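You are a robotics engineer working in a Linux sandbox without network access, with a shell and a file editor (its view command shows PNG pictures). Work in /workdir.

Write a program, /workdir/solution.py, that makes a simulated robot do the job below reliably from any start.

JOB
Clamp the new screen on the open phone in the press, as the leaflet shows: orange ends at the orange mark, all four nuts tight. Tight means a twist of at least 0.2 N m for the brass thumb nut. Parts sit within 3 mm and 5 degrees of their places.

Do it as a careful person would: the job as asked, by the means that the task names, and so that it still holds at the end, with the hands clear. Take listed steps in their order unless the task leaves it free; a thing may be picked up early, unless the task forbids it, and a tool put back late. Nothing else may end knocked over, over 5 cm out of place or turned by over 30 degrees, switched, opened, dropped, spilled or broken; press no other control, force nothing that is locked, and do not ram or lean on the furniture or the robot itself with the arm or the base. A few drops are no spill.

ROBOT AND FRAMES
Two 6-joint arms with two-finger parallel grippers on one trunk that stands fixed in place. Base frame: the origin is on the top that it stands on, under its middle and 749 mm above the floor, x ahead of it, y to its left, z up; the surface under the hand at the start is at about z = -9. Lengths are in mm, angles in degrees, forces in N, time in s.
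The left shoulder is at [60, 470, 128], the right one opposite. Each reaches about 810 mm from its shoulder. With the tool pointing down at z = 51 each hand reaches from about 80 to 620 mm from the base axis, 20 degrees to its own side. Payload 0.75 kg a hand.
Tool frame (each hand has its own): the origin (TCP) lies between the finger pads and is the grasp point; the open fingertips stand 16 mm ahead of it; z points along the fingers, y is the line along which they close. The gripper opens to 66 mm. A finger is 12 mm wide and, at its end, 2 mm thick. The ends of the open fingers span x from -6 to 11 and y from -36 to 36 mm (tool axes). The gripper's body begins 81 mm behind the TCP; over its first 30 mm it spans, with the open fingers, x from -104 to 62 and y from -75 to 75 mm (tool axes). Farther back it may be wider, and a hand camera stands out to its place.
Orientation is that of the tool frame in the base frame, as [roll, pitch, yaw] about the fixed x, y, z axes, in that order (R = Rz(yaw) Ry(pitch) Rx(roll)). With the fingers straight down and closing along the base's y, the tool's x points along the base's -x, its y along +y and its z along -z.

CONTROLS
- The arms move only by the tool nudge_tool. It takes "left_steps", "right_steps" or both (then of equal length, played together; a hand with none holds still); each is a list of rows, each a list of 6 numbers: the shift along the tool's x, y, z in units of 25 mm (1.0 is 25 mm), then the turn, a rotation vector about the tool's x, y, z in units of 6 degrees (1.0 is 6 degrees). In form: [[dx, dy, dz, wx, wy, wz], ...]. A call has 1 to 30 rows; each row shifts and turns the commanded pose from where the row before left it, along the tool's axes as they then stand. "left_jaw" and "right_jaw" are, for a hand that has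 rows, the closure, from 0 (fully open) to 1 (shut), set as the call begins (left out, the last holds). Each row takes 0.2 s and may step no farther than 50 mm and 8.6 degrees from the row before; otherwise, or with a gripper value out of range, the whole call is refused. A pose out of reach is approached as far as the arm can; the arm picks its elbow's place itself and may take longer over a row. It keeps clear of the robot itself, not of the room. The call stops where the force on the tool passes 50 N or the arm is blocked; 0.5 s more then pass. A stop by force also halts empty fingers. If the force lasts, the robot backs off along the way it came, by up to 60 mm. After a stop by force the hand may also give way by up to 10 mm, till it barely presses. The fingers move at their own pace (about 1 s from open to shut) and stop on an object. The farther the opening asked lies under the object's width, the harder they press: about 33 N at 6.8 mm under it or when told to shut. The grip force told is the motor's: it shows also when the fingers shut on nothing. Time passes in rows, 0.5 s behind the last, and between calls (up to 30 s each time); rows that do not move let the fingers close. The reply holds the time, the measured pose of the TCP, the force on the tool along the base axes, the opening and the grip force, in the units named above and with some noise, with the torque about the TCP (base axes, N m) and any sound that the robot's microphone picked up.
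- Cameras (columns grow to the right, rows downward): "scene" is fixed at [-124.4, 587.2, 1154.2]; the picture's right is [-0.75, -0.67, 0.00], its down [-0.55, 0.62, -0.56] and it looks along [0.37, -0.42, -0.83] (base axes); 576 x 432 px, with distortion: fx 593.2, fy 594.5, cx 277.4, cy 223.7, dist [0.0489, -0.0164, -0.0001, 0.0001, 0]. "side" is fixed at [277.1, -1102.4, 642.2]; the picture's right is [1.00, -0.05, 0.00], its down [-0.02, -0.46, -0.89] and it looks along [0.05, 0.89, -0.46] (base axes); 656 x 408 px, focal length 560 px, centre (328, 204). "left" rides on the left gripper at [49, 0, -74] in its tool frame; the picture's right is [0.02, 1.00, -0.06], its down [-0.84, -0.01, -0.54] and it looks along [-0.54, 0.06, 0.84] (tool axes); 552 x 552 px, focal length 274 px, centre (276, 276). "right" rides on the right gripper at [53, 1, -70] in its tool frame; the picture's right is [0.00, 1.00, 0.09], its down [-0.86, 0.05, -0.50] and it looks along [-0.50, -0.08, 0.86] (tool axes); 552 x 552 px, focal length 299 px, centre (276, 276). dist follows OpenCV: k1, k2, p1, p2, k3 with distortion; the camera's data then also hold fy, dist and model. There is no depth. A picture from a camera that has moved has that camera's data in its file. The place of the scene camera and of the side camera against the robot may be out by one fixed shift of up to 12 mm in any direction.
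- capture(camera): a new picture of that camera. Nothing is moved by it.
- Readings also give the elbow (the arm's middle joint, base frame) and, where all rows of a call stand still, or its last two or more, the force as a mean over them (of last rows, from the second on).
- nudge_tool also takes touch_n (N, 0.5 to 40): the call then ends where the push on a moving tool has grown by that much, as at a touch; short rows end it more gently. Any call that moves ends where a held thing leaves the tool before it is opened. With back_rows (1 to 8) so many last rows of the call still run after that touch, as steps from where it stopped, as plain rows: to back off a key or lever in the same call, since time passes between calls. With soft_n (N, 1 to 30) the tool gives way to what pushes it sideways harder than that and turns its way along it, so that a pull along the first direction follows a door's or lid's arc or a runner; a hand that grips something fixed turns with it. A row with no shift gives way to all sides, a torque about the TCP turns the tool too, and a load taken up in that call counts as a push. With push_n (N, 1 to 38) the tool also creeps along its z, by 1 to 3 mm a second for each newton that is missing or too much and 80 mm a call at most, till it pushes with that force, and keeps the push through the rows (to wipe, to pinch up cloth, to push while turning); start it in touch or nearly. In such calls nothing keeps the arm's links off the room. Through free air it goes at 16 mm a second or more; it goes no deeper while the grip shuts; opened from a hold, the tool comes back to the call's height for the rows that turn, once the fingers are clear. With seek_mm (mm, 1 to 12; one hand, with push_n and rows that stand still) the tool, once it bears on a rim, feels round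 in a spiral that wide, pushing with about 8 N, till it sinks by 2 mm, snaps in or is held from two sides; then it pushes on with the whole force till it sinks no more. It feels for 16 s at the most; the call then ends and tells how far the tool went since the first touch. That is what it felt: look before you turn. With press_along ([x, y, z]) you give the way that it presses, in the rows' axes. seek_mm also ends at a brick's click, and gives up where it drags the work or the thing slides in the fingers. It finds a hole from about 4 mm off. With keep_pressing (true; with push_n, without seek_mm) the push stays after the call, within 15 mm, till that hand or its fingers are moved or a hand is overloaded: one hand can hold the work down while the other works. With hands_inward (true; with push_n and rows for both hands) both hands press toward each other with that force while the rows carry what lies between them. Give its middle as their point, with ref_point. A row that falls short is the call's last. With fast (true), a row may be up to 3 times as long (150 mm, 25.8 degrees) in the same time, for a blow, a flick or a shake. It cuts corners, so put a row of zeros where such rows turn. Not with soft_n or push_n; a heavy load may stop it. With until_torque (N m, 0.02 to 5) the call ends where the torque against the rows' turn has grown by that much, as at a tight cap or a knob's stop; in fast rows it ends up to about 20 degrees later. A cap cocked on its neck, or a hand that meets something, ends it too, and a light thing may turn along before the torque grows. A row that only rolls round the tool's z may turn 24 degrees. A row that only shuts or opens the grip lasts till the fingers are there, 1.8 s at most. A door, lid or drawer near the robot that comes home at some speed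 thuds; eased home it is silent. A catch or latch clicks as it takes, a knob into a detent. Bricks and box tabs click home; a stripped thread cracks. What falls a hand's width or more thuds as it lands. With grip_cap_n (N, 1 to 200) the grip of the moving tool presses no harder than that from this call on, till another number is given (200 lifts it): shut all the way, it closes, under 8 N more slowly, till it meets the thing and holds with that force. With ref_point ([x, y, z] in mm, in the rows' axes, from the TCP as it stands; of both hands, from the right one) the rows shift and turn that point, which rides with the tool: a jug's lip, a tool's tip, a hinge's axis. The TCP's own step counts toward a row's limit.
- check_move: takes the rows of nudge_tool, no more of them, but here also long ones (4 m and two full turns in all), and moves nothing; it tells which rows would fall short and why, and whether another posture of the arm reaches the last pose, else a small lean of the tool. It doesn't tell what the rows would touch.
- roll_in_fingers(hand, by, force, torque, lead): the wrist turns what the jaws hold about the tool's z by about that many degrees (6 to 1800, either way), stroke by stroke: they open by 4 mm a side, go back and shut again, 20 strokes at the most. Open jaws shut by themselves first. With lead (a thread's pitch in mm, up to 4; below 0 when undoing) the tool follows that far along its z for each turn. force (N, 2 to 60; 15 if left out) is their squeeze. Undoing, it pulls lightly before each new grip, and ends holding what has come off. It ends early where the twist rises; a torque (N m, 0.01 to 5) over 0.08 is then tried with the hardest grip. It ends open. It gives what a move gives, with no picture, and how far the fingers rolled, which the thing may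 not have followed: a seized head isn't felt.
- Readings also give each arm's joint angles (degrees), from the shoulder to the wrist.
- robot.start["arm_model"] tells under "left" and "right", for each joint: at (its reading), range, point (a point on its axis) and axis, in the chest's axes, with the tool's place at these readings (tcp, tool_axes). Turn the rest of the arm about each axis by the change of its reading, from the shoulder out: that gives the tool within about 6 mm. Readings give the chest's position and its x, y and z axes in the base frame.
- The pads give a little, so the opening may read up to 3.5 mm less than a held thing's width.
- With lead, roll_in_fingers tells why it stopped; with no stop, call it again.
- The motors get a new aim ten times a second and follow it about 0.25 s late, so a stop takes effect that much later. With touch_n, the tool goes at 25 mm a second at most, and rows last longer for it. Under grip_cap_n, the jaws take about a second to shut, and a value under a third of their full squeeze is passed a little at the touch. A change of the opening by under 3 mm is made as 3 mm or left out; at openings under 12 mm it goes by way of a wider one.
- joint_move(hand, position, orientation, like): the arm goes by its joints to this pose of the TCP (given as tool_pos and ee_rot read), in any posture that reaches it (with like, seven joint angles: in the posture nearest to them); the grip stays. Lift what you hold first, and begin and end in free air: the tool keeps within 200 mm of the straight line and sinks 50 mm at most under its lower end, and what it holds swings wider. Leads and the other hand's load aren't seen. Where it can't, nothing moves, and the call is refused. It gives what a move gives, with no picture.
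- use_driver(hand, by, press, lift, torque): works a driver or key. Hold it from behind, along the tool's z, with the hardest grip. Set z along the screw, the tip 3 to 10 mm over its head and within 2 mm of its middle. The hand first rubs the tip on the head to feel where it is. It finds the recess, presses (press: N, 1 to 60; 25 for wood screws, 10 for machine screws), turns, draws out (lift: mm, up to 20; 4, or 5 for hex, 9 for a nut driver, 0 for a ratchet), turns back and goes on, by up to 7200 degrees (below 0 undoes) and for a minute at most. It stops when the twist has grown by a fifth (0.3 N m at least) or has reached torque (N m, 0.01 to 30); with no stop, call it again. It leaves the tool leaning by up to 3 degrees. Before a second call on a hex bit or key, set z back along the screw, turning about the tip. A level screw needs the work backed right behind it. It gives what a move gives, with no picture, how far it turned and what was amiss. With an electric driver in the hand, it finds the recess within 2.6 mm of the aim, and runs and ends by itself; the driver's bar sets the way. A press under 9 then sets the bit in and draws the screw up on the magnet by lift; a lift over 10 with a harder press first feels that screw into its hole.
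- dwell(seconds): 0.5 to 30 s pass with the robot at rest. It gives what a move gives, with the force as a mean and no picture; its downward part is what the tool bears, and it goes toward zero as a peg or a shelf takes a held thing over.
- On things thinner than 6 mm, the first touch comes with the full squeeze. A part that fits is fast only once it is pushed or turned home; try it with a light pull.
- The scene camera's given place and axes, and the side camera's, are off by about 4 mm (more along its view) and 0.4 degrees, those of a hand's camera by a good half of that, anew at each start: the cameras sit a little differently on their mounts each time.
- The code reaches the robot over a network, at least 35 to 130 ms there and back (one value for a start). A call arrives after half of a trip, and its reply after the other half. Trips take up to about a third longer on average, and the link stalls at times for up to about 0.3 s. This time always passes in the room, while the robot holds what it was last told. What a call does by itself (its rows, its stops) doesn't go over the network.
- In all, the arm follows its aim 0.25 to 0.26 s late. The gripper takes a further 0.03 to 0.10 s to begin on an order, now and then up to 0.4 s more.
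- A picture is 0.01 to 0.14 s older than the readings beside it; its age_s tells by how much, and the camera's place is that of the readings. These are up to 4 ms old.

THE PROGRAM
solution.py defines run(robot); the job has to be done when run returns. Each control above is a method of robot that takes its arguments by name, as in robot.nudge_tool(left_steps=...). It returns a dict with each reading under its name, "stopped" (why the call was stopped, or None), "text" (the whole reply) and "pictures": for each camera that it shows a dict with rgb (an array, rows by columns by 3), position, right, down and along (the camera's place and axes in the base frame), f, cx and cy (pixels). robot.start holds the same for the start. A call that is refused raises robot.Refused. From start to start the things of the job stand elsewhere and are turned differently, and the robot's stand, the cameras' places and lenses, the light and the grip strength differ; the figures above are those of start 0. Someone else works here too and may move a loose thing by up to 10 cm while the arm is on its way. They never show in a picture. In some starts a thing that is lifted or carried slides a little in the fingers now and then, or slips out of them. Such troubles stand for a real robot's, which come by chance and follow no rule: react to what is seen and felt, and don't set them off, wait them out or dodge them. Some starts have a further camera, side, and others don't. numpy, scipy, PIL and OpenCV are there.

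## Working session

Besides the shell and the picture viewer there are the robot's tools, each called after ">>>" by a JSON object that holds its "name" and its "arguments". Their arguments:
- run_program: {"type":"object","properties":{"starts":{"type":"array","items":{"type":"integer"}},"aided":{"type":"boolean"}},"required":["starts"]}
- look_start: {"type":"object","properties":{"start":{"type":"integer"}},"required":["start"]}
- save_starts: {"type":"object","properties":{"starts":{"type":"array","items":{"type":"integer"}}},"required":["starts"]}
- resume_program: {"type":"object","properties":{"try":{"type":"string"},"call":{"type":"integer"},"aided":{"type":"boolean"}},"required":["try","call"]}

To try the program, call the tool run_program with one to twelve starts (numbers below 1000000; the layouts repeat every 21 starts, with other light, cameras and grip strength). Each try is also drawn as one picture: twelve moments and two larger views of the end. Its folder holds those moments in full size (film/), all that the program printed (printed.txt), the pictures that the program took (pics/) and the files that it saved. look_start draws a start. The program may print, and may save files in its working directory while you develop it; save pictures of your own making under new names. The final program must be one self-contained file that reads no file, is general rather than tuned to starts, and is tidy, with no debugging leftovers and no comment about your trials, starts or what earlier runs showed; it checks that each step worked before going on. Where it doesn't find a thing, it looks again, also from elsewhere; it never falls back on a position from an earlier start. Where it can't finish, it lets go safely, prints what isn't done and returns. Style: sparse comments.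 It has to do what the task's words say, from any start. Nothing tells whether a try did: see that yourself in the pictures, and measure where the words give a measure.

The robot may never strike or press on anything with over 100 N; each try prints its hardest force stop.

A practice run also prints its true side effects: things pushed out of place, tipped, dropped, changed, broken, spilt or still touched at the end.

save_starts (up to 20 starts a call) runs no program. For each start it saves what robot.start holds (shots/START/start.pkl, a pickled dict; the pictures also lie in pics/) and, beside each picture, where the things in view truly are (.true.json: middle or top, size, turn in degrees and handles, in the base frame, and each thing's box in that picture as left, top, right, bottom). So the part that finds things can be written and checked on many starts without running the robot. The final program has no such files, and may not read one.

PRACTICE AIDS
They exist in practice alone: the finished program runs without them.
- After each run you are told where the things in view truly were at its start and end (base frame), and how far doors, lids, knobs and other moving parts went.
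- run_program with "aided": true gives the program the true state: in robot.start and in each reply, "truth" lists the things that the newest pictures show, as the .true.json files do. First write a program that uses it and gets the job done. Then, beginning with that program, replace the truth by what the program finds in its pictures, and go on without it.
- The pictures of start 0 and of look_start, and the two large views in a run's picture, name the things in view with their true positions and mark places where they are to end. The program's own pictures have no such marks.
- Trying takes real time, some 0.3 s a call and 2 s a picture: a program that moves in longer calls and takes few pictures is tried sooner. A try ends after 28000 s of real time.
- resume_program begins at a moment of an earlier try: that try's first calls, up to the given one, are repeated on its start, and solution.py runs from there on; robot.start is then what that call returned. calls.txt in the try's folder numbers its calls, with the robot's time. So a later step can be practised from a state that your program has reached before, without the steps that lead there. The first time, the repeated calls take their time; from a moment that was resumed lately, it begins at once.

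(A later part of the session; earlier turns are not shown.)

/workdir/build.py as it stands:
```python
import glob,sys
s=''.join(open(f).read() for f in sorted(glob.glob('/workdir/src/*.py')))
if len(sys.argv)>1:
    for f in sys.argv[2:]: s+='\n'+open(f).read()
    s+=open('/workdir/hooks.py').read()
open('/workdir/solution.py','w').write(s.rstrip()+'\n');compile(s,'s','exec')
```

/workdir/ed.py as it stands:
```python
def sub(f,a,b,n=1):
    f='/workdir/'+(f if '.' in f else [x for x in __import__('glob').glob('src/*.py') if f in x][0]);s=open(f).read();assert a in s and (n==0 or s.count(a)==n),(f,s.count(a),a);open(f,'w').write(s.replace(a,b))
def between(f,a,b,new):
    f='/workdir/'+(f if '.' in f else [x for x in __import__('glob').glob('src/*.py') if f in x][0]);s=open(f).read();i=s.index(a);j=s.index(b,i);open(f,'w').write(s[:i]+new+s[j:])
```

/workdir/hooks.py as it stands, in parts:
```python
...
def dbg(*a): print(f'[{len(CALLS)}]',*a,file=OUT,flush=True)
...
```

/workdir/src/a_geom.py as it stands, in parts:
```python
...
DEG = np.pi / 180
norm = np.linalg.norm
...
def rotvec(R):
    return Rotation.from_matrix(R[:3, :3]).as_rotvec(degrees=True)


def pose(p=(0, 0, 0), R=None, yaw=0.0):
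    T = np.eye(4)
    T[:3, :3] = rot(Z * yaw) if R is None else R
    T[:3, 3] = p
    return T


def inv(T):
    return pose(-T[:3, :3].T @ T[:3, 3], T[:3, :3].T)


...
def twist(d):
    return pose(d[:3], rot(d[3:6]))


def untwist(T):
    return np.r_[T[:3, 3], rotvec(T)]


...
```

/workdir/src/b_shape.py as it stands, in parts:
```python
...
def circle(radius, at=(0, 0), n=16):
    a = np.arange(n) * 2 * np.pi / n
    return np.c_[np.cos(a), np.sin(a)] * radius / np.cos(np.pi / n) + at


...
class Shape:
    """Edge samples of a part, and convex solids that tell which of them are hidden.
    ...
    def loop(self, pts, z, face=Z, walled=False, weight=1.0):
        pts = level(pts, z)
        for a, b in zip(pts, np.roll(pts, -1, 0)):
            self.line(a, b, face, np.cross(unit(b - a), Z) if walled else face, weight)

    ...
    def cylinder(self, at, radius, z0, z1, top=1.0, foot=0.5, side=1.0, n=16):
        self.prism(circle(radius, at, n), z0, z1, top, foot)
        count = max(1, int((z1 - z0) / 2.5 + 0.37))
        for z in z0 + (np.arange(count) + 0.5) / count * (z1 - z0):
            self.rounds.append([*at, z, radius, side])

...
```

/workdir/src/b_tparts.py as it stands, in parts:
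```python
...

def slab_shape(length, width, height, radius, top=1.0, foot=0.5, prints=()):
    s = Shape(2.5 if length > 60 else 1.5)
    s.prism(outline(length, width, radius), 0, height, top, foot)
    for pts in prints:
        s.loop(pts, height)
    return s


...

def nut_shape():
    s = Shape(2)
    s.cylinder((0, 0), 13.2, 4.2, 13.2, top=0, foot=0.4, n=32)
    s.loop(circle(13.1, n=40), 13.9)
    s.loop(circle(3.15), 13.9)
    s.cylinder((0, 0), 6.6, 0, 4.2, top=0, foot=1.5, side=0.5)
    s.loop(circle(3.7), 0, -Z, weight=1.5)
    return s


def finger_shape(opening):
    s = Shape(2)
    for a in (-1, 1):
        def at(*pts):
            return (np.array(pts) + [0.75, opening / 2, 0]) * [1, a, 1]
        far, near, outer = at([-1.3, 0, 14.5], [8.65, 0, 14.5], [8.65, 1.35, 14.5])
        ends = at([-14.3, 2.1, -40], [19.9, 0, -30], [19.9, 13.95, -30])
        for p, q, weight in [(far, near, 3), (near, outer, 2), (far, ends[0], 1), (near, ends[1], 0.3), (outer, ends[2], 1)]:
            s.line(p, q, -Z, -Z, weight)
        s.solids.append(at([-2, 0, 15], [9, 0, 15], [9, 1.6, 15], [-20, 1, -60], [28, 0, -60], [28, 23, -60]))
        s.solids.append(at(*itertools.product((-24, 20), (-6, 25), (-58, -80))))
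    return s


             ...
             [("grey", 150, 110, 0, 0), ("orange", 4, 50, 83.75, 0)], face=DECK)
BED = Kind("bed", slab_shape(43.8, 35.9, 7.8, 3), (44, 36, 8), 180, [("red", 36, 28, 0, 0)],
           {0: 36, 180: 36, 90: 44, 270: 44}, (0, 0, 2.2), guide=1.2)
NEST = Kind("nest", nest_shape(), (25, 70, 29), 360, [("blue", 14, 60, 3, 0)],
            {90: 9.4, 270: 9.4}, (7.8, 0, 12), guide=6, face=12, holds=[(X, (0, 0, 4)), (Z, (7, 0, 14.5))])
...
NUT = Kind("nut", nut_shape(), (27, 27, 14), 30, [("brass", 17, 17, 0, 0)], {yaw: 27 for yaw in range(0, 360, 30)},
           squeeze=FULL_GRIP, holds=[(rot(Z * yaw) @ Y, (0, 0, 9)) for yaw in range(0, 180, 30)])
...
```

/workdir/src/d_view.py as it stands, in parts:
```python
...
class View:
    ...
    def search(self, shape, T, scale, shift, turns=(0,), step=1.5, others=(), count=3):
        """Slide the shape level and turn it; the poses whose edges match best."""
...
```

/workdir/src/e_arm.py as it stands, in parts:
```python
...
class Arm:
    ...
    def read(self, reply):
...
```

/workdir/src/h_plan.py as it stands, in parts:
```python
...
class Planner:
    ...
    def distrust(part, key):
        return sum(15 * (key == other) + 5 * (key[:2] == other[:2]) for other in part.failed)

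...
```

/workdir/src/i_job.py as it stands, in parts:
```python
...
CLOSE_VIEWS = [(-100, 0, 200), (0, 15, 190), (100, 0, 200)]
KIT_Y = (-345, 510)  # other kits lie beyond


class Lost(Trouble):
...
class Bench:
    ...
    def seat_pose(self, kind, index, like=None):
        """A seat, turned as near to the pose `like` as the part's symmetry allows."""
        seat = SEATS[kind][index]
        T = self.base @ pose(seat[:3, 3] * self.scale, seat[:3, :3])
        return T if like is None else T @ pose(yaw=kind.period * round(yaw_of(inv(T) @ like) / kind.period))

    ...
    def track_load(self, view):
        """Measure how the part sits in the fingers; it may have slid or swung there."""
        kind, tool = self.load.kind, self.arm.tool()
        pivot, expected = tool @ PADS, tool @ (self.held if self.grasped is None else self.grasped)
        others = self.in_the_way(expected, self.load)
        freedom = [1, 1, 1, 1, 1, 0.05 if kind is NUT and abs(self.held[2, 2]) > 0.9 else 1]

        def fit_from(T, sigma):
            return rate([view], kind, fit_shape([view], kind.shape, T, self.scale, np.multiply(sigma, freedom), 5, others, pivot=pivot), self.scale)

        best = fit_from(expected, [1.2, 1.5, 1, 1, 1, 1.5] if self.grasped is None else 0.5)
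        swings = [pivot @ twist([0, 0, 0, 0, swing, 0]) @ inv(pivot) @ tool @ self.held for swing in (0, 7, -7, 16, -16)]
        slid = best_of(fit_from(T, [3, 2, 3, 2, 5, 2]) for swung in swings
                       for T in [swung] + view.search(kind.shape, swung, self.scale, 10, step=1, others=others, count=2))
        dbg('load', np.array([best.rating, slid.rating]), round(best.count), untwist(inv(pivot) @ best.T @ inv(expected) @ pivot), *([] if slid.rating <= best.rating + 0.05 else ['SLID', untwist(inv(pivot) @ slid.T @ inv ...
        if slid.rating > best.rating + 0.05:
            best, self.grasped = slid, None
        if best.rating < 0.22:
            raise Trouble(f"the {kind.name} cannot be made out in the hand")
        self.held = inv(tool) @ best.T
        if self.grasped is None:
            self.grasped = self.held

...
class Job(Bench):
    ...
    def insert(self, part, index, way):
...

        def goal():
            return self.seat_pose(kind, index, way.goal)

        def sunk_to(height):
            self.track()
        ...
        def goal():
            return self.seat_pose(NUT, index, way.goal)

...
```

```bash
cd /workdir && cat src/f_world.py src/g_find.py src/h_plan.py
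```

```text
# ---------------------------------------------------------------- calibration

class Spot:
    """Where the base stood for a while: x, y and yaw."""

    def __init__(self, *value):
        self.value = self.prior = np.array(value, float)


class Sighting:
    """The base's pose against a hand camera, as fitted at a given size."""

    def __init__(self, spot, view, fit, scale):
        self.spot, self.arm, self.q = spot, view.arm, view.q
        self.seen, self.scale, self.misfit = inv(view.T) @ fit.T, scale, 0.0
        own = np.kron(np.eye(2), fit.T[:3, :3])
        info, noise = own.T @ fit.info @ own, np.diag(np.repeat([0.25, 0.15], 3)) ** 2
        self.info = np.linalg.solve(np.eye(6) + info @ noise, info)


class World:
    """Solves for the arms' errors, the table's height, the kit's size and the spots together."""

    def __init__(self, arms):
        self.arms, self.sightings = arms, []
        self.table, self.scale = -5.0, 1.0

    def pose(self, spot):
        return pose([*spot.value[:2], self.table], yaw=spot.value[2])

    def residual(self, sighting):
        """A sighting's miss, and its change with the arm's errors, table and scale, and the spot."""
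        arm, camera = sighting.arm, sighting.arm.camera(sighting.q)
        seen = camera @ pose(sighting.seen[:3, 3] * self.scale / sighting.scale, sighting.seen[:3, :3])
        ray, spread = seen[:3, 3] - camera[:3, 3], arm.error_map(sighting.q)
        J = np.zeros((6, 23))
        J[:, :9] = -arm.jacobian(sighting.q + spread @ arm.errors[:9], seen[:3, 3]) @ spread
        J[:3, 9:12] = J[3:, 12:15] = -camera[:3, :3]
        J[:3, 12:15] = -np.cross(camera[:3, :3].T, ray).T * DEG
        J[:3, 15:18] = -np.eye(3)
        J[:3, 19] = -ray / self.scale
        J[2, 18] = J[0, 20] = J[1, 21] = J[5, 22] = 1
        return untwist(inv(seen) @ self.pose(sighting.spot)), np.kron(np.eye(2), seen[:3, :3].T) @ J

    def solve(self, rounds=4):
        spots = list(dict.fromkeys(s.spot for s in self.sightings))
        prior = np.concatenate([np.zeros(36), [-5, 1]] + [s.prior for s in spots])
        sigma = np.concatenate([a.sigma for a in self.arms] + [[8, 0.06], [30] * 3 * len(spots)])
        for left in range(rounds, 0, -1):
            x = np.concatenate([a.errors for a in self.arms] + [[self.table, self.scale]] + [s.value for s in spots])
            H, g = np.diag(sigma ** -2), (x - prior) / sigma ** 2
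            for s in self.sightings:
                r, J = self.residual(s)
                at = np.r_[18 * self.arms.index(s.arm) + np.arange(18), 36, 37, 38 + 3 * spots.index(s.spot) + np.arange(3)]
                s.misfit = r @ s.info @ r
                JW = J.T @ s.info / (1 + s.misfit / (10 * 6 ** max(0, left - 2)))
                H[np.ix_(at, at)] += JW @ J
                g[at] += JW @ r
            x -= np.linalg.solve(H, g)
            self.arms[0].errors, self.arms[1].errors, (self.table, self.scale) = x[:18], x[18:36], x[36:38]
            for spot, value in zip(spots, x[38:].reshape(-1, 3)):
                spot.value = value


# ---------------------------------------------------------------- finding parts

BENCH = np.array([[-40, -400], [720, 560.0]])
COLOURS = {  # hue, its spread, range of saturation, range of value
    "red": (3, 16, 0.5, 1, 0.25, 1), "orange": (22, 20, 0.4, 1, 0.35, 1), "brass": (48, 26, 0.3, 1, 0.2, 1),
    "green": (150, 32, 0.27, 1, 0.15, 1), "blue": (217, 14, 0.48, 1, 0.15, 1), "board": (138, 32, 0.14, 1, 0.15, 0.8),
    "grey": (0, 180, 0, 0.27, 0.33, 1), "plain": (0, 180, 0, 0.22, 0.3, 1), "black": (0, 180, 0, 0.35, 0, 0.48)}


def paint_mask(view, colour):
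    if colour not in view.masks:
        h, s, v = cv2.split(cv2.cvtColor((view.smooth + 4) / 259.1, cv2.COLOR_RGB2HSV))
        hue, spread, s0, s1, v0, v1 = COLOURS[colour]
        match = (np.abs(wrap(h - hue)) <= spread) & (s >= s0) & (s <= s1) & (v >= v0) & (v <= v1)
        if colour == "brass":
            match |= (v > 0.9) & (s < 0.4)
        if colour == "plain":
            match &= (view.gx ** 2 + view.gy ** 2).sum(2) < view.grain ** 2
        view.masks[colour] = match * view.free
    return view.masks[colour]


def paint_share(views, kind, T, scale):
    """How well the part's patches show their colours; T may be a stack of poses."""
    grid, shares = np.array(list(itertools.product(np.linspace(-0.5, 0.5, 7), np.linspace(-0.5, 0.5, 4), [0]))), []
    for colour, length, width, x, y in kind.paint:
        pts = apply(T.reshape(-1, 4, 4), (grid * [length, width, 0] + [x, y, kind.face]) * scale)
        match = seen = 0
        for view in views:
            uv = view.project(pts)
            match, seen = match + sample(paint_mask(view, colour), uv).sum(1), seen + sample(view.free, uv).sum(1)
        shares.append((match + 0.6) / (seen + 1))
    return np.mean(shares, 0).reshape(T.shape[:-2])


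def rate(views, kind, fit, scale):
    fit.rating = (0.6 * fit.score + 0.4 * fit.worst) * (0.15 + 0.85 * paint_share(views, kind, fit.T, scale))
    return fit


def best_of(fits, T=None):
    return max(fits, key=lambda fit: fit.rating, default=Fit(T))


def propose(view, kind, z, scale, count):
    """Likely poses of a part standing at height z, from its outline and colour as seen from above."""
    cell = 4.0 if kind is PRESS else 2.5
    eye = view.T[:3, 3]
    low, high = np.maximum(BENCH[0], eye[:2] - 480), np.minimum(BENCH[1], eye[:2] + 480)
    xs, ys = (np.arange(a, b, cell * scale) for a, b in zip(low, high))
    grid = np.stack(np.meshgrid(xs, ys, [z + kind.face * scale]), -1)[:, :, 0]
    uv = view.project(grid)
    seen = (sample(view.free, uv) > 0.9) & (norm(grid - eye, axis=2) < 540) & ((grid - eye) @ view.T[:3, 2] > 20)
    paint = sample(paint_mask(view, kind.paint[0][0]), uv) * seen
    if paint.sum() < 10:
        return []
    image = cv2.GaussianBlur(np.log(sample(view.smooth, uv) + 30), (0, 0), 0.7)
    g = cv2.Scharr(image, -1, 1, 0, scale=1 / 32) + 1j * cv2.Scharr(image, -1, 0, 1, scale=1 / 32)
    field = (g * g).sum(2) / ((np.abs(g) ** 2).sum(2) + 0.05 ** 2) * cv2.erode(seen.astype(np.uint8), None)
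    field = np.dstack([field.real, field.imag]).astype(np.float32)
    half = int(norm(kind.size[:2]) / 2 / cell) + 4
    patch = np.stack(np.meshgrid(*[np.arange(-half, half + 1) * cell] * 2), -1)
    radius = kind.size[0] / 2 if kind is NUT else 4.0
    yaws = [0] if kind is NUT else np.linspace(0, 180, half, endpoint=False)
    scores = []
    for yaw in yaws:
        local = patch @ rot(Z * yaw)[:2, :2]
        q = np.abs(local) - kind.size[:2] / 2 + radius
        out = np.maximum(q, 0) + 1e-3 * (q == q.max(2, keepdims=True))
        depth = (norm(out, axis=2) + np.minimum(q.max(2), 0) - radius) / cell
        normal = (unit(out * np.sign(local)) @ [1, 1j]) * np.exp(1j * yaw * DEG)
        rim, inside, ring = (a / a.sum() for a in (np.exp(-depth ** 2), depth < -0.5, np.abs(depth - 3) < 1))
        edge = rim * normal ** 2
        edges = cv2.filter2D(field[..., 0], -1, edge.real) + cv2.filter2D(field[..., 1], -1, edge.imag)
        filled = cv2.filter2D(paint, -1, inside)
        scores.append(filled * (edges + 0.5 * (filled - cv2.filter2D(paint, -1, ring))))
    best, turn = np.max(scores, 0), np.argmax(scores, 0)
    rows, cols = np.nonzero((best > 0.15) & (best == cv2.dilate(best, np.ones((11, 11), np.uint8))))
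    order = np.argsort(-best[rows, cols])[:count]
    return [pose([xs[c], ys[r], z], yaw=yaws[turn[r, c]]) for r, c in zip(rows[order], cols[order])]


def examine(view, kind, T, scale, shift=6.0, turn=6, others=(), loose=1.0):
    """The best fit of a part lying near pose T; `loose` frees its height and tilt."""
    round_ = kind is NUT and abs(T[2, 2]) > 0.9
    sigma = [5, 5, 2 * loose, loose, loose, 0.1 if round_ else 4]
    turns = [0] if round_ else range(-turn, turn + 1, 3)
    starts = view.search(kind.shape, T, scale, shift, turns, max(1.0, shift / 15), others, 1 + int(shift / 6))
    return best_of([rate([view], kind, fit_shape([view], kind.shape, at, scale, sigma, 4, others), scale) for at in starts], T)


def share_in_view(view, kind, T, scale):
    grid = np.array(list(itertools.product(*[np.linspace(-0.5, 0.5, 5)] * 2)))
    return view.sees(apply(T, level(grid * kind.size[:2], kind.face) * scale)).mean()


def scan(view, kind, z, scale, loose=1.0):
    """Fits of all that looks like this kind of part lying flat in a picture."""
    found = []
    for T in propose(view, kind, z, scale, len(SEATS.get(kind, [])) + 2):
        turns = (0, 90) if kind is BED else (0, 180) if kind.period == 360 else (0,)
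        for way in (turned(T, turn) for turn in turns):
            if share_in_view(view, kind, way, scale) > 0.55 and (kind is PRESS or paint_share([view], kind, way, scale) > 0.45):
                found.append(examine(view, kind, way, scale, 9 if kind in (NEST, PRESS) else 3, 15 if kind is NEST else 3, (), loose))
    return [fit for fit in found if fit.rating > 0.15]


def support(views, kind, T, scale):
    """How well all the pictures that should show a part at T agree with it."""
    total, weights = 0.0, 0.25
    for view in views:
        distance, share = norm(view.T[:3, 3] - T[:3, 3]), share_in_view(view, kind, T, scale)
        if distance < 520 and share > 0.7:
            weight = share * min(1, (380 / distance) ** 2)
            total += weight * examine(view, kind, T, scale, 5, 0).rating
            weights += weight
    return total / weights


def agreement(views, kind, poses, scale, blur):
    """A quick rating of many poses at once, against blurred edges."""
    rows = kind.shape.rows[np.linspace(0, len(kind.shape.rows) - 1, 90).astype(int)].astype(np.float32)
    pts, tangent, n1, n2, weight = np.split(rows, [3, 6, 9, 12], axis=1)
    found = seen = 1e-6
    for view in views:
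        g = view.gx + 1j * view.gy
        field = (g * g).sum(2) / ((np.abs(g) ** 2).sum(2) + view.grain ** 2) * view.free * max(1, 0.6 * blur)
        field = cv2.GaussianBlur(np.dstack([field.real, field.imag, view.free]).astype(np.float32), (0, 0), blur)
        M = (inv(view.T) @ poses).astype(np.float32)
        q, t = apply(M, pts * scale), tangent @ M[:, :3, :3].swapaxes(1, 2)
        dx, dy = (t[..., k] * q[..., 2] - q[..., k] * t[..., 2] for k in (0, 1))
        eye = -unit(M[:, None, :3, 3] @ M[:, :3, :3])[:, 0]
        facing = weight[:, 0] * (np.maximum(eye @ n1.T, eye @ n2.T) > 0.1)
        cos, sin, free = cv2.split(sample(field, view.pixels(q)))
        found += (facing * ((cos * (dy * dy - dx * dx) - 2 * sin * dx * dy) / (dx * dx + dy * dy + 1e-6)).clip(0, 1)).sum(1)
        seen += (facing * (0.4 + 0.6 * free)).sum(1)
    return found / (seen + 5) * paint_share(views, kind, poses, scale) ** 2


def hunt(views, kind, guess, scale, table, others=(), known=()):
    """Find a part near a guess, however it may have come to lie; `known` are the places of its twins."""
    random, n = np.random.default_rng(), 30000
    middle, corners = pose(Z * kind.size[2] * scale / 2), kind.corners(scale)

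    def spins(sigma):
        return Rotation.from_rotvec(random.normal(size=(len(sigma), 3)) * sigma, degrees=True).as_matrix()

    def fresh(pts):
        return np.all([norm(pts[..., :2] - guess[:2, 3], axis=-1) < 170] + [norm(pts - p, axis=-1) > 18 for p in known], 0)

    def judge(poses, blur):
        return agreement(views, kind, poses @ inv(middle), scale, blur) * fresh(poses[:, :3, 3])

    spread, tilted = np.exp(random.uniform(1.8, 4, (n, 1))), random.random((n, 1)) < 0.6
    poses = np.tile(np.eye(4), (n, 1, 1))
    upright = spins(tilted * [18, 18, 0]) @ spins(spread * Z * (1 + 9 * (random.random((n, 1)) < 0.4))) @ rot(Z * yaw_of(guess))
    poses[:, :3, :3] = upright @ random.choice([np.eye(3)] + [facing_up(face) for face in kind.faces], n)
    lifts = np.where(tilted[:, 0], random.uniform(0, 1, n) ** 2 * 60, random.choice([0, 0, RIBS, DECK, 44, 53], n))
    poses[:, 2, 3] = table + lifts * scale - apply(poses @ inv(middle), corners)[..., 2].min(1)
    poses[:, :2, 3] = (guess @ middle)[:2, 3] + random.normal(size=(n, 2)) * spread
    rays = [(view.T[:3, 3], apply(T, Z * kind.face * scale)) for view in views for T in propose(view, kind, table, scale, 6)
            if fresh(kind.middle(T, scale))]
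    if rays:
        eye, mark = random.choice(rays, n // 2).swapaxes(0, 1)
        share = (poses[::2, 2, 3] - eye[:, 2]) / (mark - eye)[:, 2]
        poses[::2, :2, 3] = (eye + share[:, None] * (mark - eye))[:, :2] + random.normal(size=(n // 2, 2)) * 6
    scores = judge(poses, 8)
    for keep, size in zip(np.geomspace(500, 40, 12).astype(int), np.geomspace(7, 1.2, 12)):
        poses = np.repeat(poses[np.argsort(-scores)[:keep]], 24, 0)
        step = size * random.uniform(0.3, 1, (len(poses), 1)) * (np.arange(len(poses)) % 24 > 0)[:, None]
        poses[:, :3, 3] += random.normal(size=(len(poses), 3)) * step
        poses[:, :3, :3] = poses[:, :3, :3] @ spins(step * 90 / np.sqrt(kind.size @ kind.size - kind.size ** 2))
        scores = judge(poses, size + 1).reshape(-1, 24)
        poses, scores = poses[24 * np.arange(keep) + scores.argmax(1)], scores.max(1)
    starts = []
    for T in poses[np.argsort(-scores)] @ inv(middle):
        if all(np.abs(apply(T, corners) - apply(other, corners)).max() > 6 for other in starts):
            starts.append(T)
    flat = [fit.T for view in views for fit in scan(view, kind, table + kind.lift * scale / 2, scale, 3) if fresh(kind.middle(fit.T, scale))]
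    fits = [fit_shape(views, kind.shape, T, scale, [5] * 6, 4, others) for T in starts[:16] + flat + [guess]]
    return best_of([rate(views, kind, fit, scale) for fit in fits], guess)


def resting(kind, T, like=None, ground=None):
    """A measured pose, levelled if it nearly is, or if it is known to lie on the ground.

    Of the turns that look the same, the one nearest to `like` is taken.
    """
    if like is not None:
        turn = yaw_of(inv(T) @ like)
        T = T @ pose(yaw=turn if kind is NUT else kind.period * round(turn / kind.period))
    if kind is NUT and abs(T[2, 2]) < 0.6:
        T = T @ pose(yaw=np.degrees(np.arctan2(T[2, 1], T[2, 0])))
    up = max((T[:3, :3] @ face for face in kind.faces), key=lambda v: v[2])
    if ground is not None or up[2] > np.cos((6 if kind.holds else 2) * DEG):
        T = pose(T[:3, 3], facing_up(up) @ T[:3, :3])
    return T if ground is None else raised(T, ground - apply(T, kind.corners(1))[:, 2].min())


def footprint_gap(kind, T, scale, pts):
    """Level distance of points from a part's outline; below zero they are inside."""
    q = np.abs(apply(inv(pose(T[:3, 3], yaw=yaw_of(T))), pts)[..., :2]) - kind.size[:2] * scale / 2
    return norm(np.maximum(q, 0), axis=-1) + np.minimum(q.max(-1), 0)


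# ---------------------------------------------------------------- choosing grips

STYLES = sorted((abs(pitch) + 0.7 * abs(slide) + abs(lean), pitch, slide, lean) for pitch, slide, lean in itertools.product(
    (0, 8, -8, 15, -15, 22, -22, 30, -30), (0, 18, -18, 36, -36), (0, 9, -9, 18, -18)))
LEAFLET_X, LEAFLET_Y, LEAFLET_SLOPE = 470.0, (-300.0, 255.0), 0.7
HOVER = STUD_TOP + 14


class Part:
    def __init__(self, kind, T):
        self.kind, self.T = kind, T
        self.seat = None  # which seat it is in
        self.failed = []  # grips that went wrong
        self.wound, self.tight = 0.0, False

    @property
    def done(self):
        return self.tight if self.kind is NUT else self.seat is not None


class Way:
    """An arm, its grip (the tool's pose in the part's frame) and the pose to bring the part to.

    With a lean, the fingers come in aslant and the part takes on that slant as they close.
    """

    def __init__(self, cost=np.inf, arm=None, grip=None, width=0.0, goal=None, key=None, lean=np.eye(4)):
        self.cost, self.arm, self.grip, self.width, self.goal, self.key, self.lean = cost, arm, grip, width, goal, key, lean


@functools.lru_cache(None)
def hand_points(opening):
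    """Points on the fingers and under the gripper's body, in the tool frame."""
    up, across, out = np.array(list(itertools.product(np.linspace(0, 1, 16), np.linspace(0, 1, 6), (0, 0.5, 1)))).T
    pts = np.vstack([np.c_[-5 - 15 * up + across * (16 + 32 * up), opening / 2 + out * (2 + 21 * up), 15.5 - 75 * up],
                     *itertools.product(range(-30, 31, 15), np.linspace(0, 42 + opening / 2, 6), [-75]),
                     *itertools.product(range(-105, 76, 15), (0, 15, 30), [-78]),
                     *itertools.product((40, 55, 70), (0, 20), [-62])])
    return np.vstack([pts, pts * [1, -1, 1]])


def opening_for(width):
    return min(OPEN, width + 14)


def lowest_tip(T, opening=0.0):
    return apply(T, list(itertools.product((-2, 9), (-opening / 2, opening / 2), [14.8])))[:, 2].min()


class Planner:
    def __init__(self, world, things, keep_off):
        self.world, self.things, self.keep_off, self.scale = world, things, keep_off, world.scale
        self.known = {}

    def grip(self, part, yaw, width, pitch, slide, lean):
        """The grip and its lean, both in the part's frame."""
        heading = rot(Z * yaw) @ X
        tips = part.kind.tips * self.scale + heading * slide
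        if abs(part.T[2, 3] - self.world.table - part.kind.lift * self.scale) > 3.5 and tilt_of(part.T) < 4:
            tips[2] = max(tips[2], -0.5)
        T = tool_down(0 * Z, yaw, pitch) @ inv(PADS)
        grip = pose(tips - Z * lowest_tip(T)) @ T
        leaning = pose(tips, rot(heading * lean)) @ pose(-tips)
        return raised(grip, max(0, self.world.table - 1.5 - lowest_tip(part.T @ leaning @ grip, width + 8))), leaning

    def stance(self, arm, T, rise, opening, part):
        """The cost of having the tool at T and rising from there."""
        key = (arm, part, T.round(1).tobytes(), opening)
            margin = min(arm.margin(T), arm.margin(raised(T, rise)))
            self.known[key] = np.inf if margin < 0.4 else max(0, 12 - margin) + self.crowding(arm, T, opening, part)

    def leaflet_depth(self, pts):
        """How far points reach into the room where the leaflet may stand."""
        x, y, height = (pts - Z * self.world.table).T
        return max(0, np.min([0.4 * (x - LEAFLET_SLOPE * height - LEAFLET_X), y - LEAFLET_Y[0], LEAFLET_Y[1] - y], 0).max())

    def crowding(self, arm, T, opening, part):
        body, pts = apply(T, -140 * Z)[:2], apply(T, hand_points(opening))
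        out = body - arm.chain.shoulder[:2]
        gap = min([pts[:, 2].min() - self.world.table + 7]
                  + [thing.kind.shape.distance(apply(inv(thing.T), pts) / self.scale) for thing in self.things
                     if thing is not part and norm((thing.T - T)[:2, 3]) < 250])
        return (3 * max(0, 178 + 30 * abs(unit(out) @ T[:2, 1]) - norm(out)) + 0.5 * max(0, 160 - norm(body))
                + max(0, 25 - arm.joints(T)[4]) * 3 + max(0, self.leaflet_depth(pts) - self.leaflet_depth(T[None, :3, 3] + 20 * X))
                + 4 * np.clip(4 - gap, 0, 10) + 12 * max(0, -2 - gap))

    def landing(self, arm, part, goal, grip, width):
        T = goal @ grip
        if part.kind is NUT and goal[2, 3] > self.world.table + 30:
            if T[2, 2] > -0.995 or arm.sign * arm.joints(T)[5] > 20:
                return np.inf
            T = arm.within_reach(T, 6)
            slant = 180 - tilt_of(T)
            outward = unit((goal - self.things[0].T)[:2, 3])
            return 4 * slant + 3 + 3 * outward @ T[:2, 0] + self.stance(arm, T, 0, width + 10, part)
        rise = max(40, self.world.table + HOVER * self.scale - goal[2, 3])
        return self.stance(arm, T, rise, min(OPEN, width + 7), part)

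    @staticmethod
    def distrust(part, key):
        return sum(15 * (key == other) + 5 * (key[:2] == other[:2]) for other in part.failed)

    def best_way(self, part, goal, limit=np.inf):
        best, kind = Way(limit), part.kind
        for (cost, *style), arm, (yaw, width) in itertools.product(STYLES, self.world.arms, kind.grips.items()):
            key, width, (_, slide, lean) = (arm, yaw, *style), width * self.scale, style
            uneven = width * abs(lean) * DEG
            cost += self.distrust(part, key) + 3 * max(0, uneven - 1.5)
            if cost >= best.cost or abs(slide) > max(0, kind.size.max() / 2 - 20) or uneven > kind.size[2] / 2:
                continue
            grip, leaning = self.grip(part, yaw, width, *style)
            cost += self.stance(arm, part.T @ leaning @ grip, 50, opening_for(width), part)
            for turn in range(0, 360, kind.period):
                if cost < best.cost:
                    total = cost + self.landing(arm, part, goal @ pose(yaw=turn), grip, width)
                    if total < best.cost:
                        best = Way(total, arm, grip, width, goal @ pose(yaw=turn), key, leaning)
        return best

    def free_spots(self, part):
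        """Places on the table with room round them, the roomiest first."""
        grid = level(list(itertools.product(range(160, 411, 15), range(-200, 401, 15))), self.world.table)
        gaps = [footprint_gap(thing.kind, thing.T, self.scale, grid) for thing in self.things if thing is not part]
        gaps += [norm(grid[:, :2] - p[:2], axis=1) - 100 for p in self.keep_off]
        gaps += [norm(grid[:, :2] - arm.chain.shoulder[:2], axis=1) - 170 for arm in self.world.arms]
        room, spots = np.min(gaps, 0) - norm(part.kind.size[:2]) / 2, []
        for i in np.argsort(-room):
            if (room[i] > 12 or not spots) and all(norm(grid[i] - spot) > 50 for spot in spots):
                spots.append(grid[i])
        return spots

    def best_stopover(self, part, goal):
        """The way to a free spot from which the part can be taken on to its goal."""
        best, start, failed = Way(), part.T, part.failed
        for rank, (spot, yaw) in enumerate(itertools.product(self.free_spots(part), range(0, part.kind.period, 90))):
            part.T, part.failed = pose(spot, yaw=yaw), []
            onward = self.best_way(part, goal, min(60, best.cost - 5 - 0.5 * rank))
            part.T, part.failed = start, failed
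            if onward.arm:
                first = self.best_way(part, pose(spot, yaw=yaw), best.cost - 5 - onward.cost)
                if first.arm:
                    best, first.cost = first, first.cost + onward.cost
        return best

    def best_tumble(self, part):
        """The way to give a fallen part a quarter turn toward standing upright."""
        best, kind, spots = Way(), part.kind, self.free_spots(part)[:8]
        up = max(kind.faces, key=lambda face: face @ part.T[2, :3])
        last_turn = any(abs(np.cross(axis, up)[2]) > 0.9 for axis, _ in kind.holds)
        for (k, (axis, point)), way_round, arm, (first, second) in itertools.product(
                enumerate(kind.holds), (1, -1), self.world.arms, [(-38, 45), (45, -38), (0, 0)]):
            across, key = axis * way_round, (arm, k, way_round, first)
            ahead = np.cross(across, up)
            if abs(across @ up) > 0.1 or (last_turn and second and np.sign(second) * ahead[2] < 0.5):
                continue
            frame = pose(np.multiply(point, self.scale), np.c_[ahead, across, up])
            width = norm(kind.size * axis) * self.scale
            grip = frame @ tool_down(0 * Z, 0, first) @ inv(PADS)
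            grip = pose(up * max(0, self.world.table + 1.5 - lowest_tip(part.T @ grip))) @ grip
            cost = 70 * (first == 0) + self.distrust(part, key) + self.stance(arm, part.T @ grip, 50, opening_for(width), part)
            for (rank, spot), yaw in itertools.product(enumerate(spots), range(0, 360, 45)):
                if cost + rank < best.cost:
                    goal = pose(spot, rot(Z * yaw) @ rot(Y * (first - second))) @ inv(frame)
                    goal = raised(goal, spot[2] - apply(goal, kind.corners(self.scale))[:, 2].min())
                    total = cost + rank + self.stance(arm, goal @ grip, 50, width + 8, part)
                    if total < best.cost:
                        best = Way(total, arm, grip, width, goal, key)
        return best
```

```bash
cd /workdir && cat > e1.py <<'EOF'
from ed import *
sub('i_job',"KIT_Y = (-345, 510)  # other kits lie beyond\n","KIT_Y = (-345, 510)  # other kits lie beyond\nTIGHT = 0.2  # N m\n")
between('b_tparts' if 'def nut_shape' in open('src/b_tparts.py').read() else 'b_shape',"def nut_shape():","def finger_shape",'''def nut_shape():
    s = Shape(2, crease=0.2)
    s.cylinder((0, 0), 13.25, 4.9, 13.0, top=0, foot=0.8, n=32)
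    s.loop(circle(13.2, n=40), 13.5, Z, True)
    s.loop(circle(3.3), 13.9)
    s.cylinder((0, 0), 6.6, 0, 4.9, top=0, foot=1.5, side=0.5)
    s.loop(circle(3.7), 0, -Z, weight=1.5)
    return s


''')
sub('b_tparts',"def slab_shape(length, width, height, radius, top=1.0, foot=0.5, prints=()):\n    s = Shape(2.5 if length > 60 else 1.5)","def slab_shape(length, width, height, radius, top=1.0, foot=0.5, prints=(), crease=1.0):\n    s = Shape(2.5 if length > 60 else 1.5, crease)")
sub('b_tparts',"slab_shape(43.8, 35.9, 7.8, 3)","slab_shape(43.8, 35.9, 7.8, 3, foot=0.8, crease=0.35)")
EOF
python3 e1.py; cat lg.sh; cat p1.py; ls runs | tail -5; cat dev.py
```

```text
lg () 
{ 
    awk -v a=$2 -v b=$3 '{n=substr($1,2)+0} n>=a&&n<=b' runs/$1/out.txt | cut -c1-170
}
# planner choices for all layouts, from the truth
from dev import *
TN={'press base':PRESS,'blue end nest':NEST,'red bed block':BED,'open phone body':PHONE,'new screen':SCREEN,'green rubber pad':PAD,'pressure plate':PLATE,'black cross bar':BAR,'brass thumb nut':NUT}
import dev
dev.dbg=lambda *a:None
r,_=load('runs/018_start1');job=Job(r)
for k in map(int,sys.argv[1:]):
    t0=time.time();b=[t for t in LAY[k] if t['name']=='press base'][0];job.world.scale=SC[k];job.world.table=b['foot_top_z'][0]+.5;job.spot=Spot(*b['centre'][:2],b['yaw'])
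    job.parts=[Part(TN[t['name']],pose([*t['centre'][:2],job.world.table+TN[t['name']].lift*SC[k]],yaw=t['yaw'])) for t in LAY[k] if t is not b];job.rest=job.slots_of_rest();out=[]
    for kind in SEATS:
        while job.free_seats(kind):
            p,i,w=job.next_move(kind)
            if w.cost>14 or i is None: out.append(f"{kind.name}{i}:{w.arm and w.arm.side[0]}{w.key and w.key[1:]}{w.cost:.0f}".replace(' ',''))
            if os.environ.get("V"): print(kind.name,i,w.key and w.key[1:],w.cost,time.time()-t0,flush=True)
            if not w.arm or len(out)>14: break
            p.T,p.seat=raised(w.goal,-9*(kind is NUT and i is not None)),i
    print(k,round(time.time()-t0),*out,flush=True)
017_start8
018_start1
018_start14
019_start10
019_start3
import glob,pickle,sys,time,os
for f in sorted(glob.glob('/workdir/src/*.py')): exec(compile(open(f).read(),f,'exec'))
from mont import mont
np.set_printoptions(precision=2, suppress=True, linewidth=170)
def overlay(v,items,k=2,crop=None):
    im=cv2.resize(v.rgb[...,::-1],None,fx=k,fy=k,interpolation=cv2.INTER_CUBIC)
    for shape,T,s,*o in items:
        _,uv,n,w=v.edges(shape,T,s,*o)
        for p in uv: cv2.circle(im,tuple(np.round(((p+.5)*k-.5)*16).astype(int)),14,(0,255,0) if shape is items[0][0] else (255,0,255),-1,cv2.LINE_AA,4)
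    if crop is not None:
        c=np.clip(np.array(crop[0]).astype(int)-crop[1],0,552-2*crop[1])*k;im=im[c[1]:c[1]+2*crop[1]*k,c[0]:c[0]+2*crop[1]*k]
    return im
def rect(v,T,s,z,L,W,k):
    g=np.stack(np.meshgrid((np.arange(L*k)+.5)/k-L/2,W/2-(np.arange(W*k)+.5)/k),-1)
    p=np.concatenate([g,np.full(g.shape[:2]+(1,),z)],-1)*s
    im=sample(v.rgb[...,::-1].copy(),v.project(apply(T,p)))
    return im
def ticks(im,L,W,k):
    im=im.copy()
    for x in range(-100,101,10):
        u=int((x+L/2)*k);cv2.line(im,(u,0),(u,8),(0,255,255));cv2.putText(im,str(x),(u-10,20),0,.35,(0,255,255))
        w=int((W/2-x)*k);cv2.line(im,(0,w),(8,w),(0,255,255));cv2.putText(im,str(x),(10,w+4),0,.35,(0,255,255))
        for y in range(-100,101,10): cv2.circle(im,(u,int((W/2-y)*k)),1,(0,255,255),-1)
    return im
def tpose(t): return pose([*t['centre'][:2],t['foot_top_z'][0]],yaw=t['yaw'])
class Rb: pass
def load(D):
    st,calls=pickle.load(open(D+'/calls.pkl','rb'));r=Rb();r.start=st
    files=[f for f in sorted(glob.glob(D+'/pics/*.png'),key=lambda f:int(os.path.basename(f).split('_')[0])) if not os.path.basename(f).startswith('000')]
    k=0
    for n,kw,o in calls:
        if n=='capture' and not isinstance(o,str):
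            if k<len(files): o['file']=files[k]
            k+=1
    return r,calls
def picture(o):
    c=list(o['pictures'])[0];return dict(o['pictures'][c],rgb=cv2.imread(o['file'])[...,::-1])
def last(k=1): return sorted(glob.glob('/workdir/runs/*'),key=lambda f:int(os.path.basename(f).split('_')[0]))[-k]
def replay(D):
    """arms, list of (view, truth)"""
    r,calls=load(D);arms=[Arm(r,'left'),Arm(r,'right')];views=[]
    for n,kw,o in calls:
        if isinstance(o,str): continue
        if n=='capture':
            if kw['camera'] not in('left','right') or 'file' not in o: continue
            A=arms[kw['camera']=='right'];v=A.look({'pictures':{A.side:picture(o)}});v.truth=o.get('truth');v.file=o['file'];v.width=A.width;views.append(v)
        elif 'left_tool_pos' in o:
            for A in arms: A.read(o)
    return r,arms,views
LAY,SC=pickle.load(open('/workdir/layouts.pkl','rb'))
DS=['runs/006_start3']+[f'runs/010_start{k}' for k in (1,4,5,7,8,10,13,15,16,18)]
def mkview(a):
    C=a['cam'];v=View(dict(rgb=cv2.imread(a['file'])[...,::-1],f=a['f'][0],cx=276,cy=276,position=C[:3,3],right=C[:3,0],down=C[:3,1],along=C[:3,2]));v.free=np.unpackbits(a['free']).reshape(552,552).astype(np.float32);return v
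```

```bash
cd /workdir && grep -v "^\[[0-9]*\] \(stock\|calib\)" runs/019_start10/out.txt | cut -c1-220 | tail -75
```

```text
[336] locate bar 0.9 0.81 166 [ 0.11 -0.17 -0.27 -0.42  0.02  0.02]
[339] locate bar 0.9 0.79 166 [ 0.05  0.09 -0.23 -0.43  0.03 -0.08]
[342] at grasp [ 0.22  0.48  0.25 -0.22  0.24 -0.01] [-2.2, -6.2, 0.9]
[343] width 18.5 19.2 18.8
[346] load [0.76 0.76] 130 [-0.13 -0.07  0.34 -0.05  0.32  0.01] 18.5
[349] base 0.74 0.56 131 [-0.38  0.06 -0.02 -0.35 -0.16  0.06]
[349] load [0.76 0.77] 130 [-0.01  0.01 -0.05 -0.01 -0.02  0.02] 18.5
[352] base 0.7 0.48 126 [-0.32 -0.44  0.53 -0.36 -0.18 -0.04]
[352] load [0.75 0.75] 130 [ 0.08 -0.    0.03 -0.01 -0.14  0.01] 18.5
[362] lined up [ 0.45 -1.13 22.84 -0.21 -0.27 -0.13] TRUE [ 0.8 -1.5 24.1] yaw 0 tilt 1 base [369.0, -19.0] -95.0
[364] base 0.68 0.47 113 [-0.24 -0.08  0.51 -0.53 -0.02 -0.04]
[364] load [0.64 0.64] 132 [ 0.01 -0.01  0.05 -0.01  0.01 -0.  ] 18.5
[364] down 12.7 [ 0.24 -1.12 11.03 -0.37 -0.28 -0.13] [1.2, 0.7, 1.1] TRUE [ 0.7 -0.5 13.1] yaw 0 tilt 0 base [369.0, -19.0] -95.0
[366] base 0.63 0.37 105 [ 0.06 -0.47  0.27 -0.35  0.03 -0.1 ]
[366] load [0.72 0.73] 120 [-0.02 -0.01 -0.04 -0.01  0.1  -0.01] 18.5
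[366] down 0.0 [-0.38 -0.35 -0.24 -0.26 -0.15  0.07] [-1.1, -2.9, 2.6] TRUE [ 0.7 -0.5  2.1] yaw 0 tilt 0 base [369.0, -19.0] -95.0
[371] base 0.78 0.67 210 [ 0.2   0.   -0.2  -0.04 -0.08  0.14]
[371] CONFIRM bar 0.62 [-0.39 -0.56  0.03  0.09  0.    0.05] TRUE [-0.3 -0.6  2.1] yaw 0 tilt 0 base [369.0, -19.0] -95.0
[371] === MOVE bar [388.57 130.24   0.43] 0 0 left (90, 0, 0, 0) 9.4 489.7
[377] locate bar 0.89 0.77 166 [-1.88 -5.25 -0.77 -0.33  0.01  0.37]
[380] locate bar 0.87 0.72 166 [-0.77 -0.3   0.02 -0.59  0.04 -0.02]
[383] locate bar 0.9 0.78 166 [ 0.01  0.48 -0.48 -0.46  0.02 -0.01]
[385] at grasp [ 0.71 -0.18 -0.35 -0.22  0.33  0.11] [-0.3, -1.0, 1.9]
[386] width 18.5 19.2 19.4
[389] load [0.8 0.8] 133 [ 0.2  -0.79  0.53  0.02  0.32 -0.06] 18.5
[392] base 0.77 0.2 67 [ 0.38  0.43  0.05 -0.21  0.09  0.22]
[392] load [0.72 0.72] 133 [ 0.02  0.01 -0.01 -0.    0.01 -0.01] 18.5
[395] base 0.78 0.19 63 [-0.26 -0.73 -0.25 -0.45  0.45 -0.  ]
[395] load [0.73 0.73] 132 [ 0.06  0.02  0.02 -0.01 -0.05 -0.  ] 18.5
[400] lined up [ 0.19 -0.18 22.32  0.09 -0.03 -0.05] TRUE [ 0.4 -0.4 24.1] yaw -180 tilt 0 base [369.0, -19.0] -95.0
[402] base 0.81 0.25 62 [ 0.33 -0.03 -0.14 -0.51  0.42 -0.02]
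[402] load [0.71 0.71] 133 [ 0.07  0.01  0.11 -0.    0.02  0.03] 18.5
[402] down 12.7 [ 0.21 -0.43 10.45 -0.23 -0.01 -0.12] [0.9, -1.0, 1.7] TRUE [ 0.4 -0.4 12.1] yaw -180 tilt 0 base [369.0, -19.0] -95.0
[404] base 0.74 0.23 65 [-0.39  0.07 -1.49 -0.37  0.31 -0.06]
[404] load [0.73 0.74] 123 [ 0.02 -0.01  0.03  0.    0.34  0.07] 18.5
[404] down 0.0 [ 0.43  0.09  0.05 -0.36 -0.16 -0.16] [-1.2, 2.3, 3.8] TRUE [0.3 0.6 2.1] yaw -180 tilt 0 base [369.0, -19.0] -95.0
[409] base 0.77 0.31 138 [ 0.12  0.4  -0.54  0.01 -0.39  0.04]
[409] CONFIRM bar 0.67 [ 0.25 -0.1  -0.16 -0.05 -0.   -0.11] TRUE [ 0.4 -0.4  2.1] yaw -180 tilt 0 base [369.0, -19.0] -95.0
[409] === MOVE nut [123.59 245.82   0.43] 0 0 left (30, 0, 0, 0) 1.1 537.9
[414] locate nut 0.7 0.65 61 [ 2.6  -5.86  0.85 -0.02 -0.16 -0.  ]
[417] locate nut 0.75 0.7 63 [-0.84 -0.14  0.54  0.02 -0.16  0.  ]
[420] locate nut 0.7 0.64 64 [-0.31 -0.35 -0.    0.08 -0.33  0.  ]
[423] at grasp [-0.39 -0.61 -0.16  0.1  -0.1  -0.09] [0.8, -4.1, -0.8]
[424] width 27.3 28.8 33.2
[427] load [0.68 0.74] 43 [ 0.08 -0.83  0.48 -0.06 -0.14 -0.  ] SLID [-0.98 -0.78  1.72 -0.07 -2.48  0.  ] 27.3
[430] base 0.75 0.46 95 [ 0.38  0.76  0.1   0.28  0.01 -0.12]
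[430] load [0.49 0.69] 44 [ 0.06 -0.04  0.06  0.    0.05  0.  ] SLID [ 0.19 -0.01 -0.22  0.19  5.19  0.01] 27.3
[433] base 0.74 0.43 91 [ 0.07 -0.34 -0.    0.28 -0.07  0.06]
[433] load [0.78 0.78] 43 [ 0.02 -0.01 -0.05  0.   -0.02 -0.  ] 27.3
[434] lined up [-0.18 -0.2   1.71  0.07  0.2   0.09] TRUE [ 1.2 -0.1  1.4] yaw -46 tilt 3 base [369.0, -19.0] -95.0
[436] load [0.66 0.8 ] 43 [ 0.05 -0.06  0.23 -0.    0.23  0.  ] SLID [ 0.64 -0.06 -0.37  0.09  3.21  0.01] 27.3
[436] nut down [-1.09 -0.25 -3.1  -1.75  2.8  -0.07] TRUE [ 0.4 -0.6 -2.6] yaw -45 tilt 0 base [369.0, -18.0] -95.0
[440] regrip 0.0 0.64 [-0.09 -0.3  -0.63] 0.3 -4.1 TRUE [ 0.4 -0.6 -3.6] yaw 9 tilt 0 base [369.0, -18.0] -95.0
[446] regrip 320.0 0.64 [ 0.18  0.2  -1.15] 0.8 -5.3 TRUE [ 0.7 -0.1 -4.6] yaw 50 tilt 0 base [369.0, -18.0] -95.0
[453] regrip 640.0 0.62 [ 0.   -0.04 -0.92] 0.8 -6.2 TRUE [ 0.7 -0.1 -5.6] yaw 93 tilt 0 base [369.0, -18.0] -95.0
[459] regrip 960.0 0.65 [-0.01 -0.14 -1.12] 0.9 -7.3 TRUE [ 0.7 -0.1 -6.6] yaw 133 tilt 0 base [369.0, -18.0] -95.0
[461] Traceback (most recent call last):
  File "solution.py", line 1881, in run
    try: _run(SPY)
         ~~~~^^^^^
  File "solution.py", line 1850, in run
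    job.work()
    ~~~~~~~~^^
  File "solution.py", line 1829, in work
    self.step(kind)
    ~~~~~~~~~^^^^^^
  File "solution.py", line 1785, in step
    self.tighten(part)
    ~~~~~~~~~~~~^^^^^^
  File "solution.py", line 1722, in tighten
    while arm.rolled() < (160 if hard else 105) and len(hard) < 9 and max(hard, default=0) < TIGHT + 0.16:
                                                                                             ^^^^^
NameError: name 'TIGHT' is not defined. Did you mean: 'HIGH'?

[461] cpu 69 t 623.8
```

```bash
cd /workdir && cat > e2.py <<'EOF'
from ed import *
between('i_job',"        best = fit_from(expected, [1.2","        if best.rating < 0.22:",'''        def doubted(fit):
            return fit.rating - 0.06 - min(0.12, 0.015 * norm(rotvec(inv(expected) @ fit.T)))

        best = fit_from(expected, [1.2, 1.5, 1, 1, 1, 1.5] if self.grasped is None else 0.5)
        swings = [pivot @ twist([0, 0, 0, 0, swing, 0]) @ inv(pivot) @ tool @ self.held for swing in (0, 7, -7, 16, -16)]
        slid = max((fit_from(T, [3, 2, 3, 2, 5, 2]) for swung in swings
                    for T in [swung] + view.search(kind.shape, swung, self.scale, 10, step=1, others=others, count=2)), key=doubted)
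        dbg('load', np.array([best.rating, slid.rating]), round(best.count), untwist(inv(pivot) @ best.T @ inv(expected) @ pivot), *([] if doubted(slid) <= best.rating else ['SLID', untwist(inv(pivot) @ slid.T @ inv(expected) @ pivot)]), self.arm.width)
        if doubted(slid) > best.rating:
            best, self.grasped = slid, None
''')
sub('i_job','''        def goal():
            return self.seat_pose(NUT, index, way.goal)
''','''        def goal():
            seat = self.seat_pose(NUT, index, way.goal)
            return pose(seat[:3, 3], (seat @ way.grip @ self.held)[:3, :3])
''')
sub('h_plan','''            uneven = width * abs(lean) * DEG
            cost += self.distrust(part, key) + 3 * max(0, uneven - 1.5)
            if cost >= best.cost or abs(slide) > max(0, kind.size.max() / 2 - 20) or uneven > kind.size[2] / 2:
''','''            cost += self.distrust(part, key)
            if cost >= best.cost or abs(slide) > max(0, kind.size.max() / 2 - 20) or (lean and kind is not NEST):
''')
EOF
python3 e2.py; export OMP_NUM_THREADS=1; (timeout 500 python3 p1.py 0 1 2 3 4 5 6 7 8 9 10 > /tmp/pa.txt &  timeout 500 python3 p1.py 11 12 13 14 15 16 17 18 19 20 > /tmp/pb.txt; wait); cat /tmp/pa.txt /tmp/pb.txt
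```

```text
0 13 bed0:l(180,8,0,0)23 pad0:r(0,-8,0,0)22 nutNone:l(0,0,0,0)1 nutNone:l(0,0,0,0)2
1 7 nest1:l(90,-15,0,0)15 nutNone:l(0,-15,0,0)16 nutNone:l(120,-22,0,0)25
2 5 bar1:l(90,8,0,0)16 nut3:l(30,0,0,0)38
3 2 nest0:l(90,8,0,-18)28 pad0:l(180,-15,0,0)30 bar1:l(90,15,0,0)25
4 2 pad0:r(0,-22,0,0)36
5 2 pad0:l(0,15,0,0)29
6 16 nestNone:l(270,0,0,0)7 bar1:r(90,0,0,0)16 nutNone:l(0,0,0,0)3
7 4 nest0:l(90,0,0,0)14 pad0:r(0,-8,0,0)22 nutNone:l(90,-15,0,0)17
8 3 bar0:l(90,0,0,0)21 bar1:l(90,-22,0,0)34 nut1:l(30,0,0,0)40
9 3 pad0:l(0,8,0,0)16 bar1:l(90,-8,0,0)19 nut3:l(30,0,0,0)16
10 7 bed0:l(0,8,0,0)15 nest0:r(270,-15,0,-18)36 pad0:r(0,-8,0,0)26 nut2:l(0,0,0,0)17 nutNone:l(150,0,0,0)3
11 15 nest1:l(90,-15,0,0)15 nest0:l(90,8,0,18)26 pad0:l(0,8,0,0)20 nutNone:l(0,0,0,0)3 nutNone:l(0,0,0,0)3
12 4 bar0:l(270,-22,0,0)33 nut0:l(0,0,0,0)24
13 2 phone0:r(0,-15,0,0)36 screen0:r(0,-15,0,0)31 pad0:r(180,22,0,0)36 plate0:r(0,-22,0,0)32
14 5 phone0:r(0,-15,0,0)27 screen0:r(0,-15,0,0)27 pad0:l(0,0,0,0)19 plate0:r(0,-15,0,0)25 nutNone:l(90,-22,0,0)25
15 2 screen0:l(0,-8,0,0)19 pad0:l(180,0,0,0)15 plate0:l(0,22,0,0)25
16 8 pad0:r(0,-15,0,0)31 bar1:l(90,-22,0,0)38 nut2:l(30,0,0,0)19 nutNone:l(240,0,0,0)6
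17 2 pad0:l(180,-15,0,0)29
18 10 nestNone:l(270,0,0,0)0 pad0:l(0,22,0,0)37 bar0:l(270,-8,0,0)21 nut1:l(0,0,0,0)20 nutNone:l(0,0,0,0)1 nutNone:l(0,0,0,0)2
19 2 bar0:l(90,-30,36,0)55
20 11 bar1:l(270,22,0,0)33 nutNone:l(270,-22,0,0)24
```

```bash
cd /workdir && python3 - <<'EOF'
s=open('build.py').read()
s=s.replace("open('/workdir/solution.py'","else: s=''.join(l for l in s.splitlines(True) if not l.lstrip().startswith('dbg('))\nopen('/workdir/solution.py'")
open('build.py','w').write(s)
EOF
python3 build.py && python3 lint.py | head; python3 build.py dev
```

```text
unused local pts in distance
unused local profile in nest_shape
unused local scale in fit_shape
unused local others in fit_shape
unused local sight in find_mount
unused local turn in propose
unused local sigma in examine
unused local others in hunt
unused local part in crowding
unused local kind in of_kind
```

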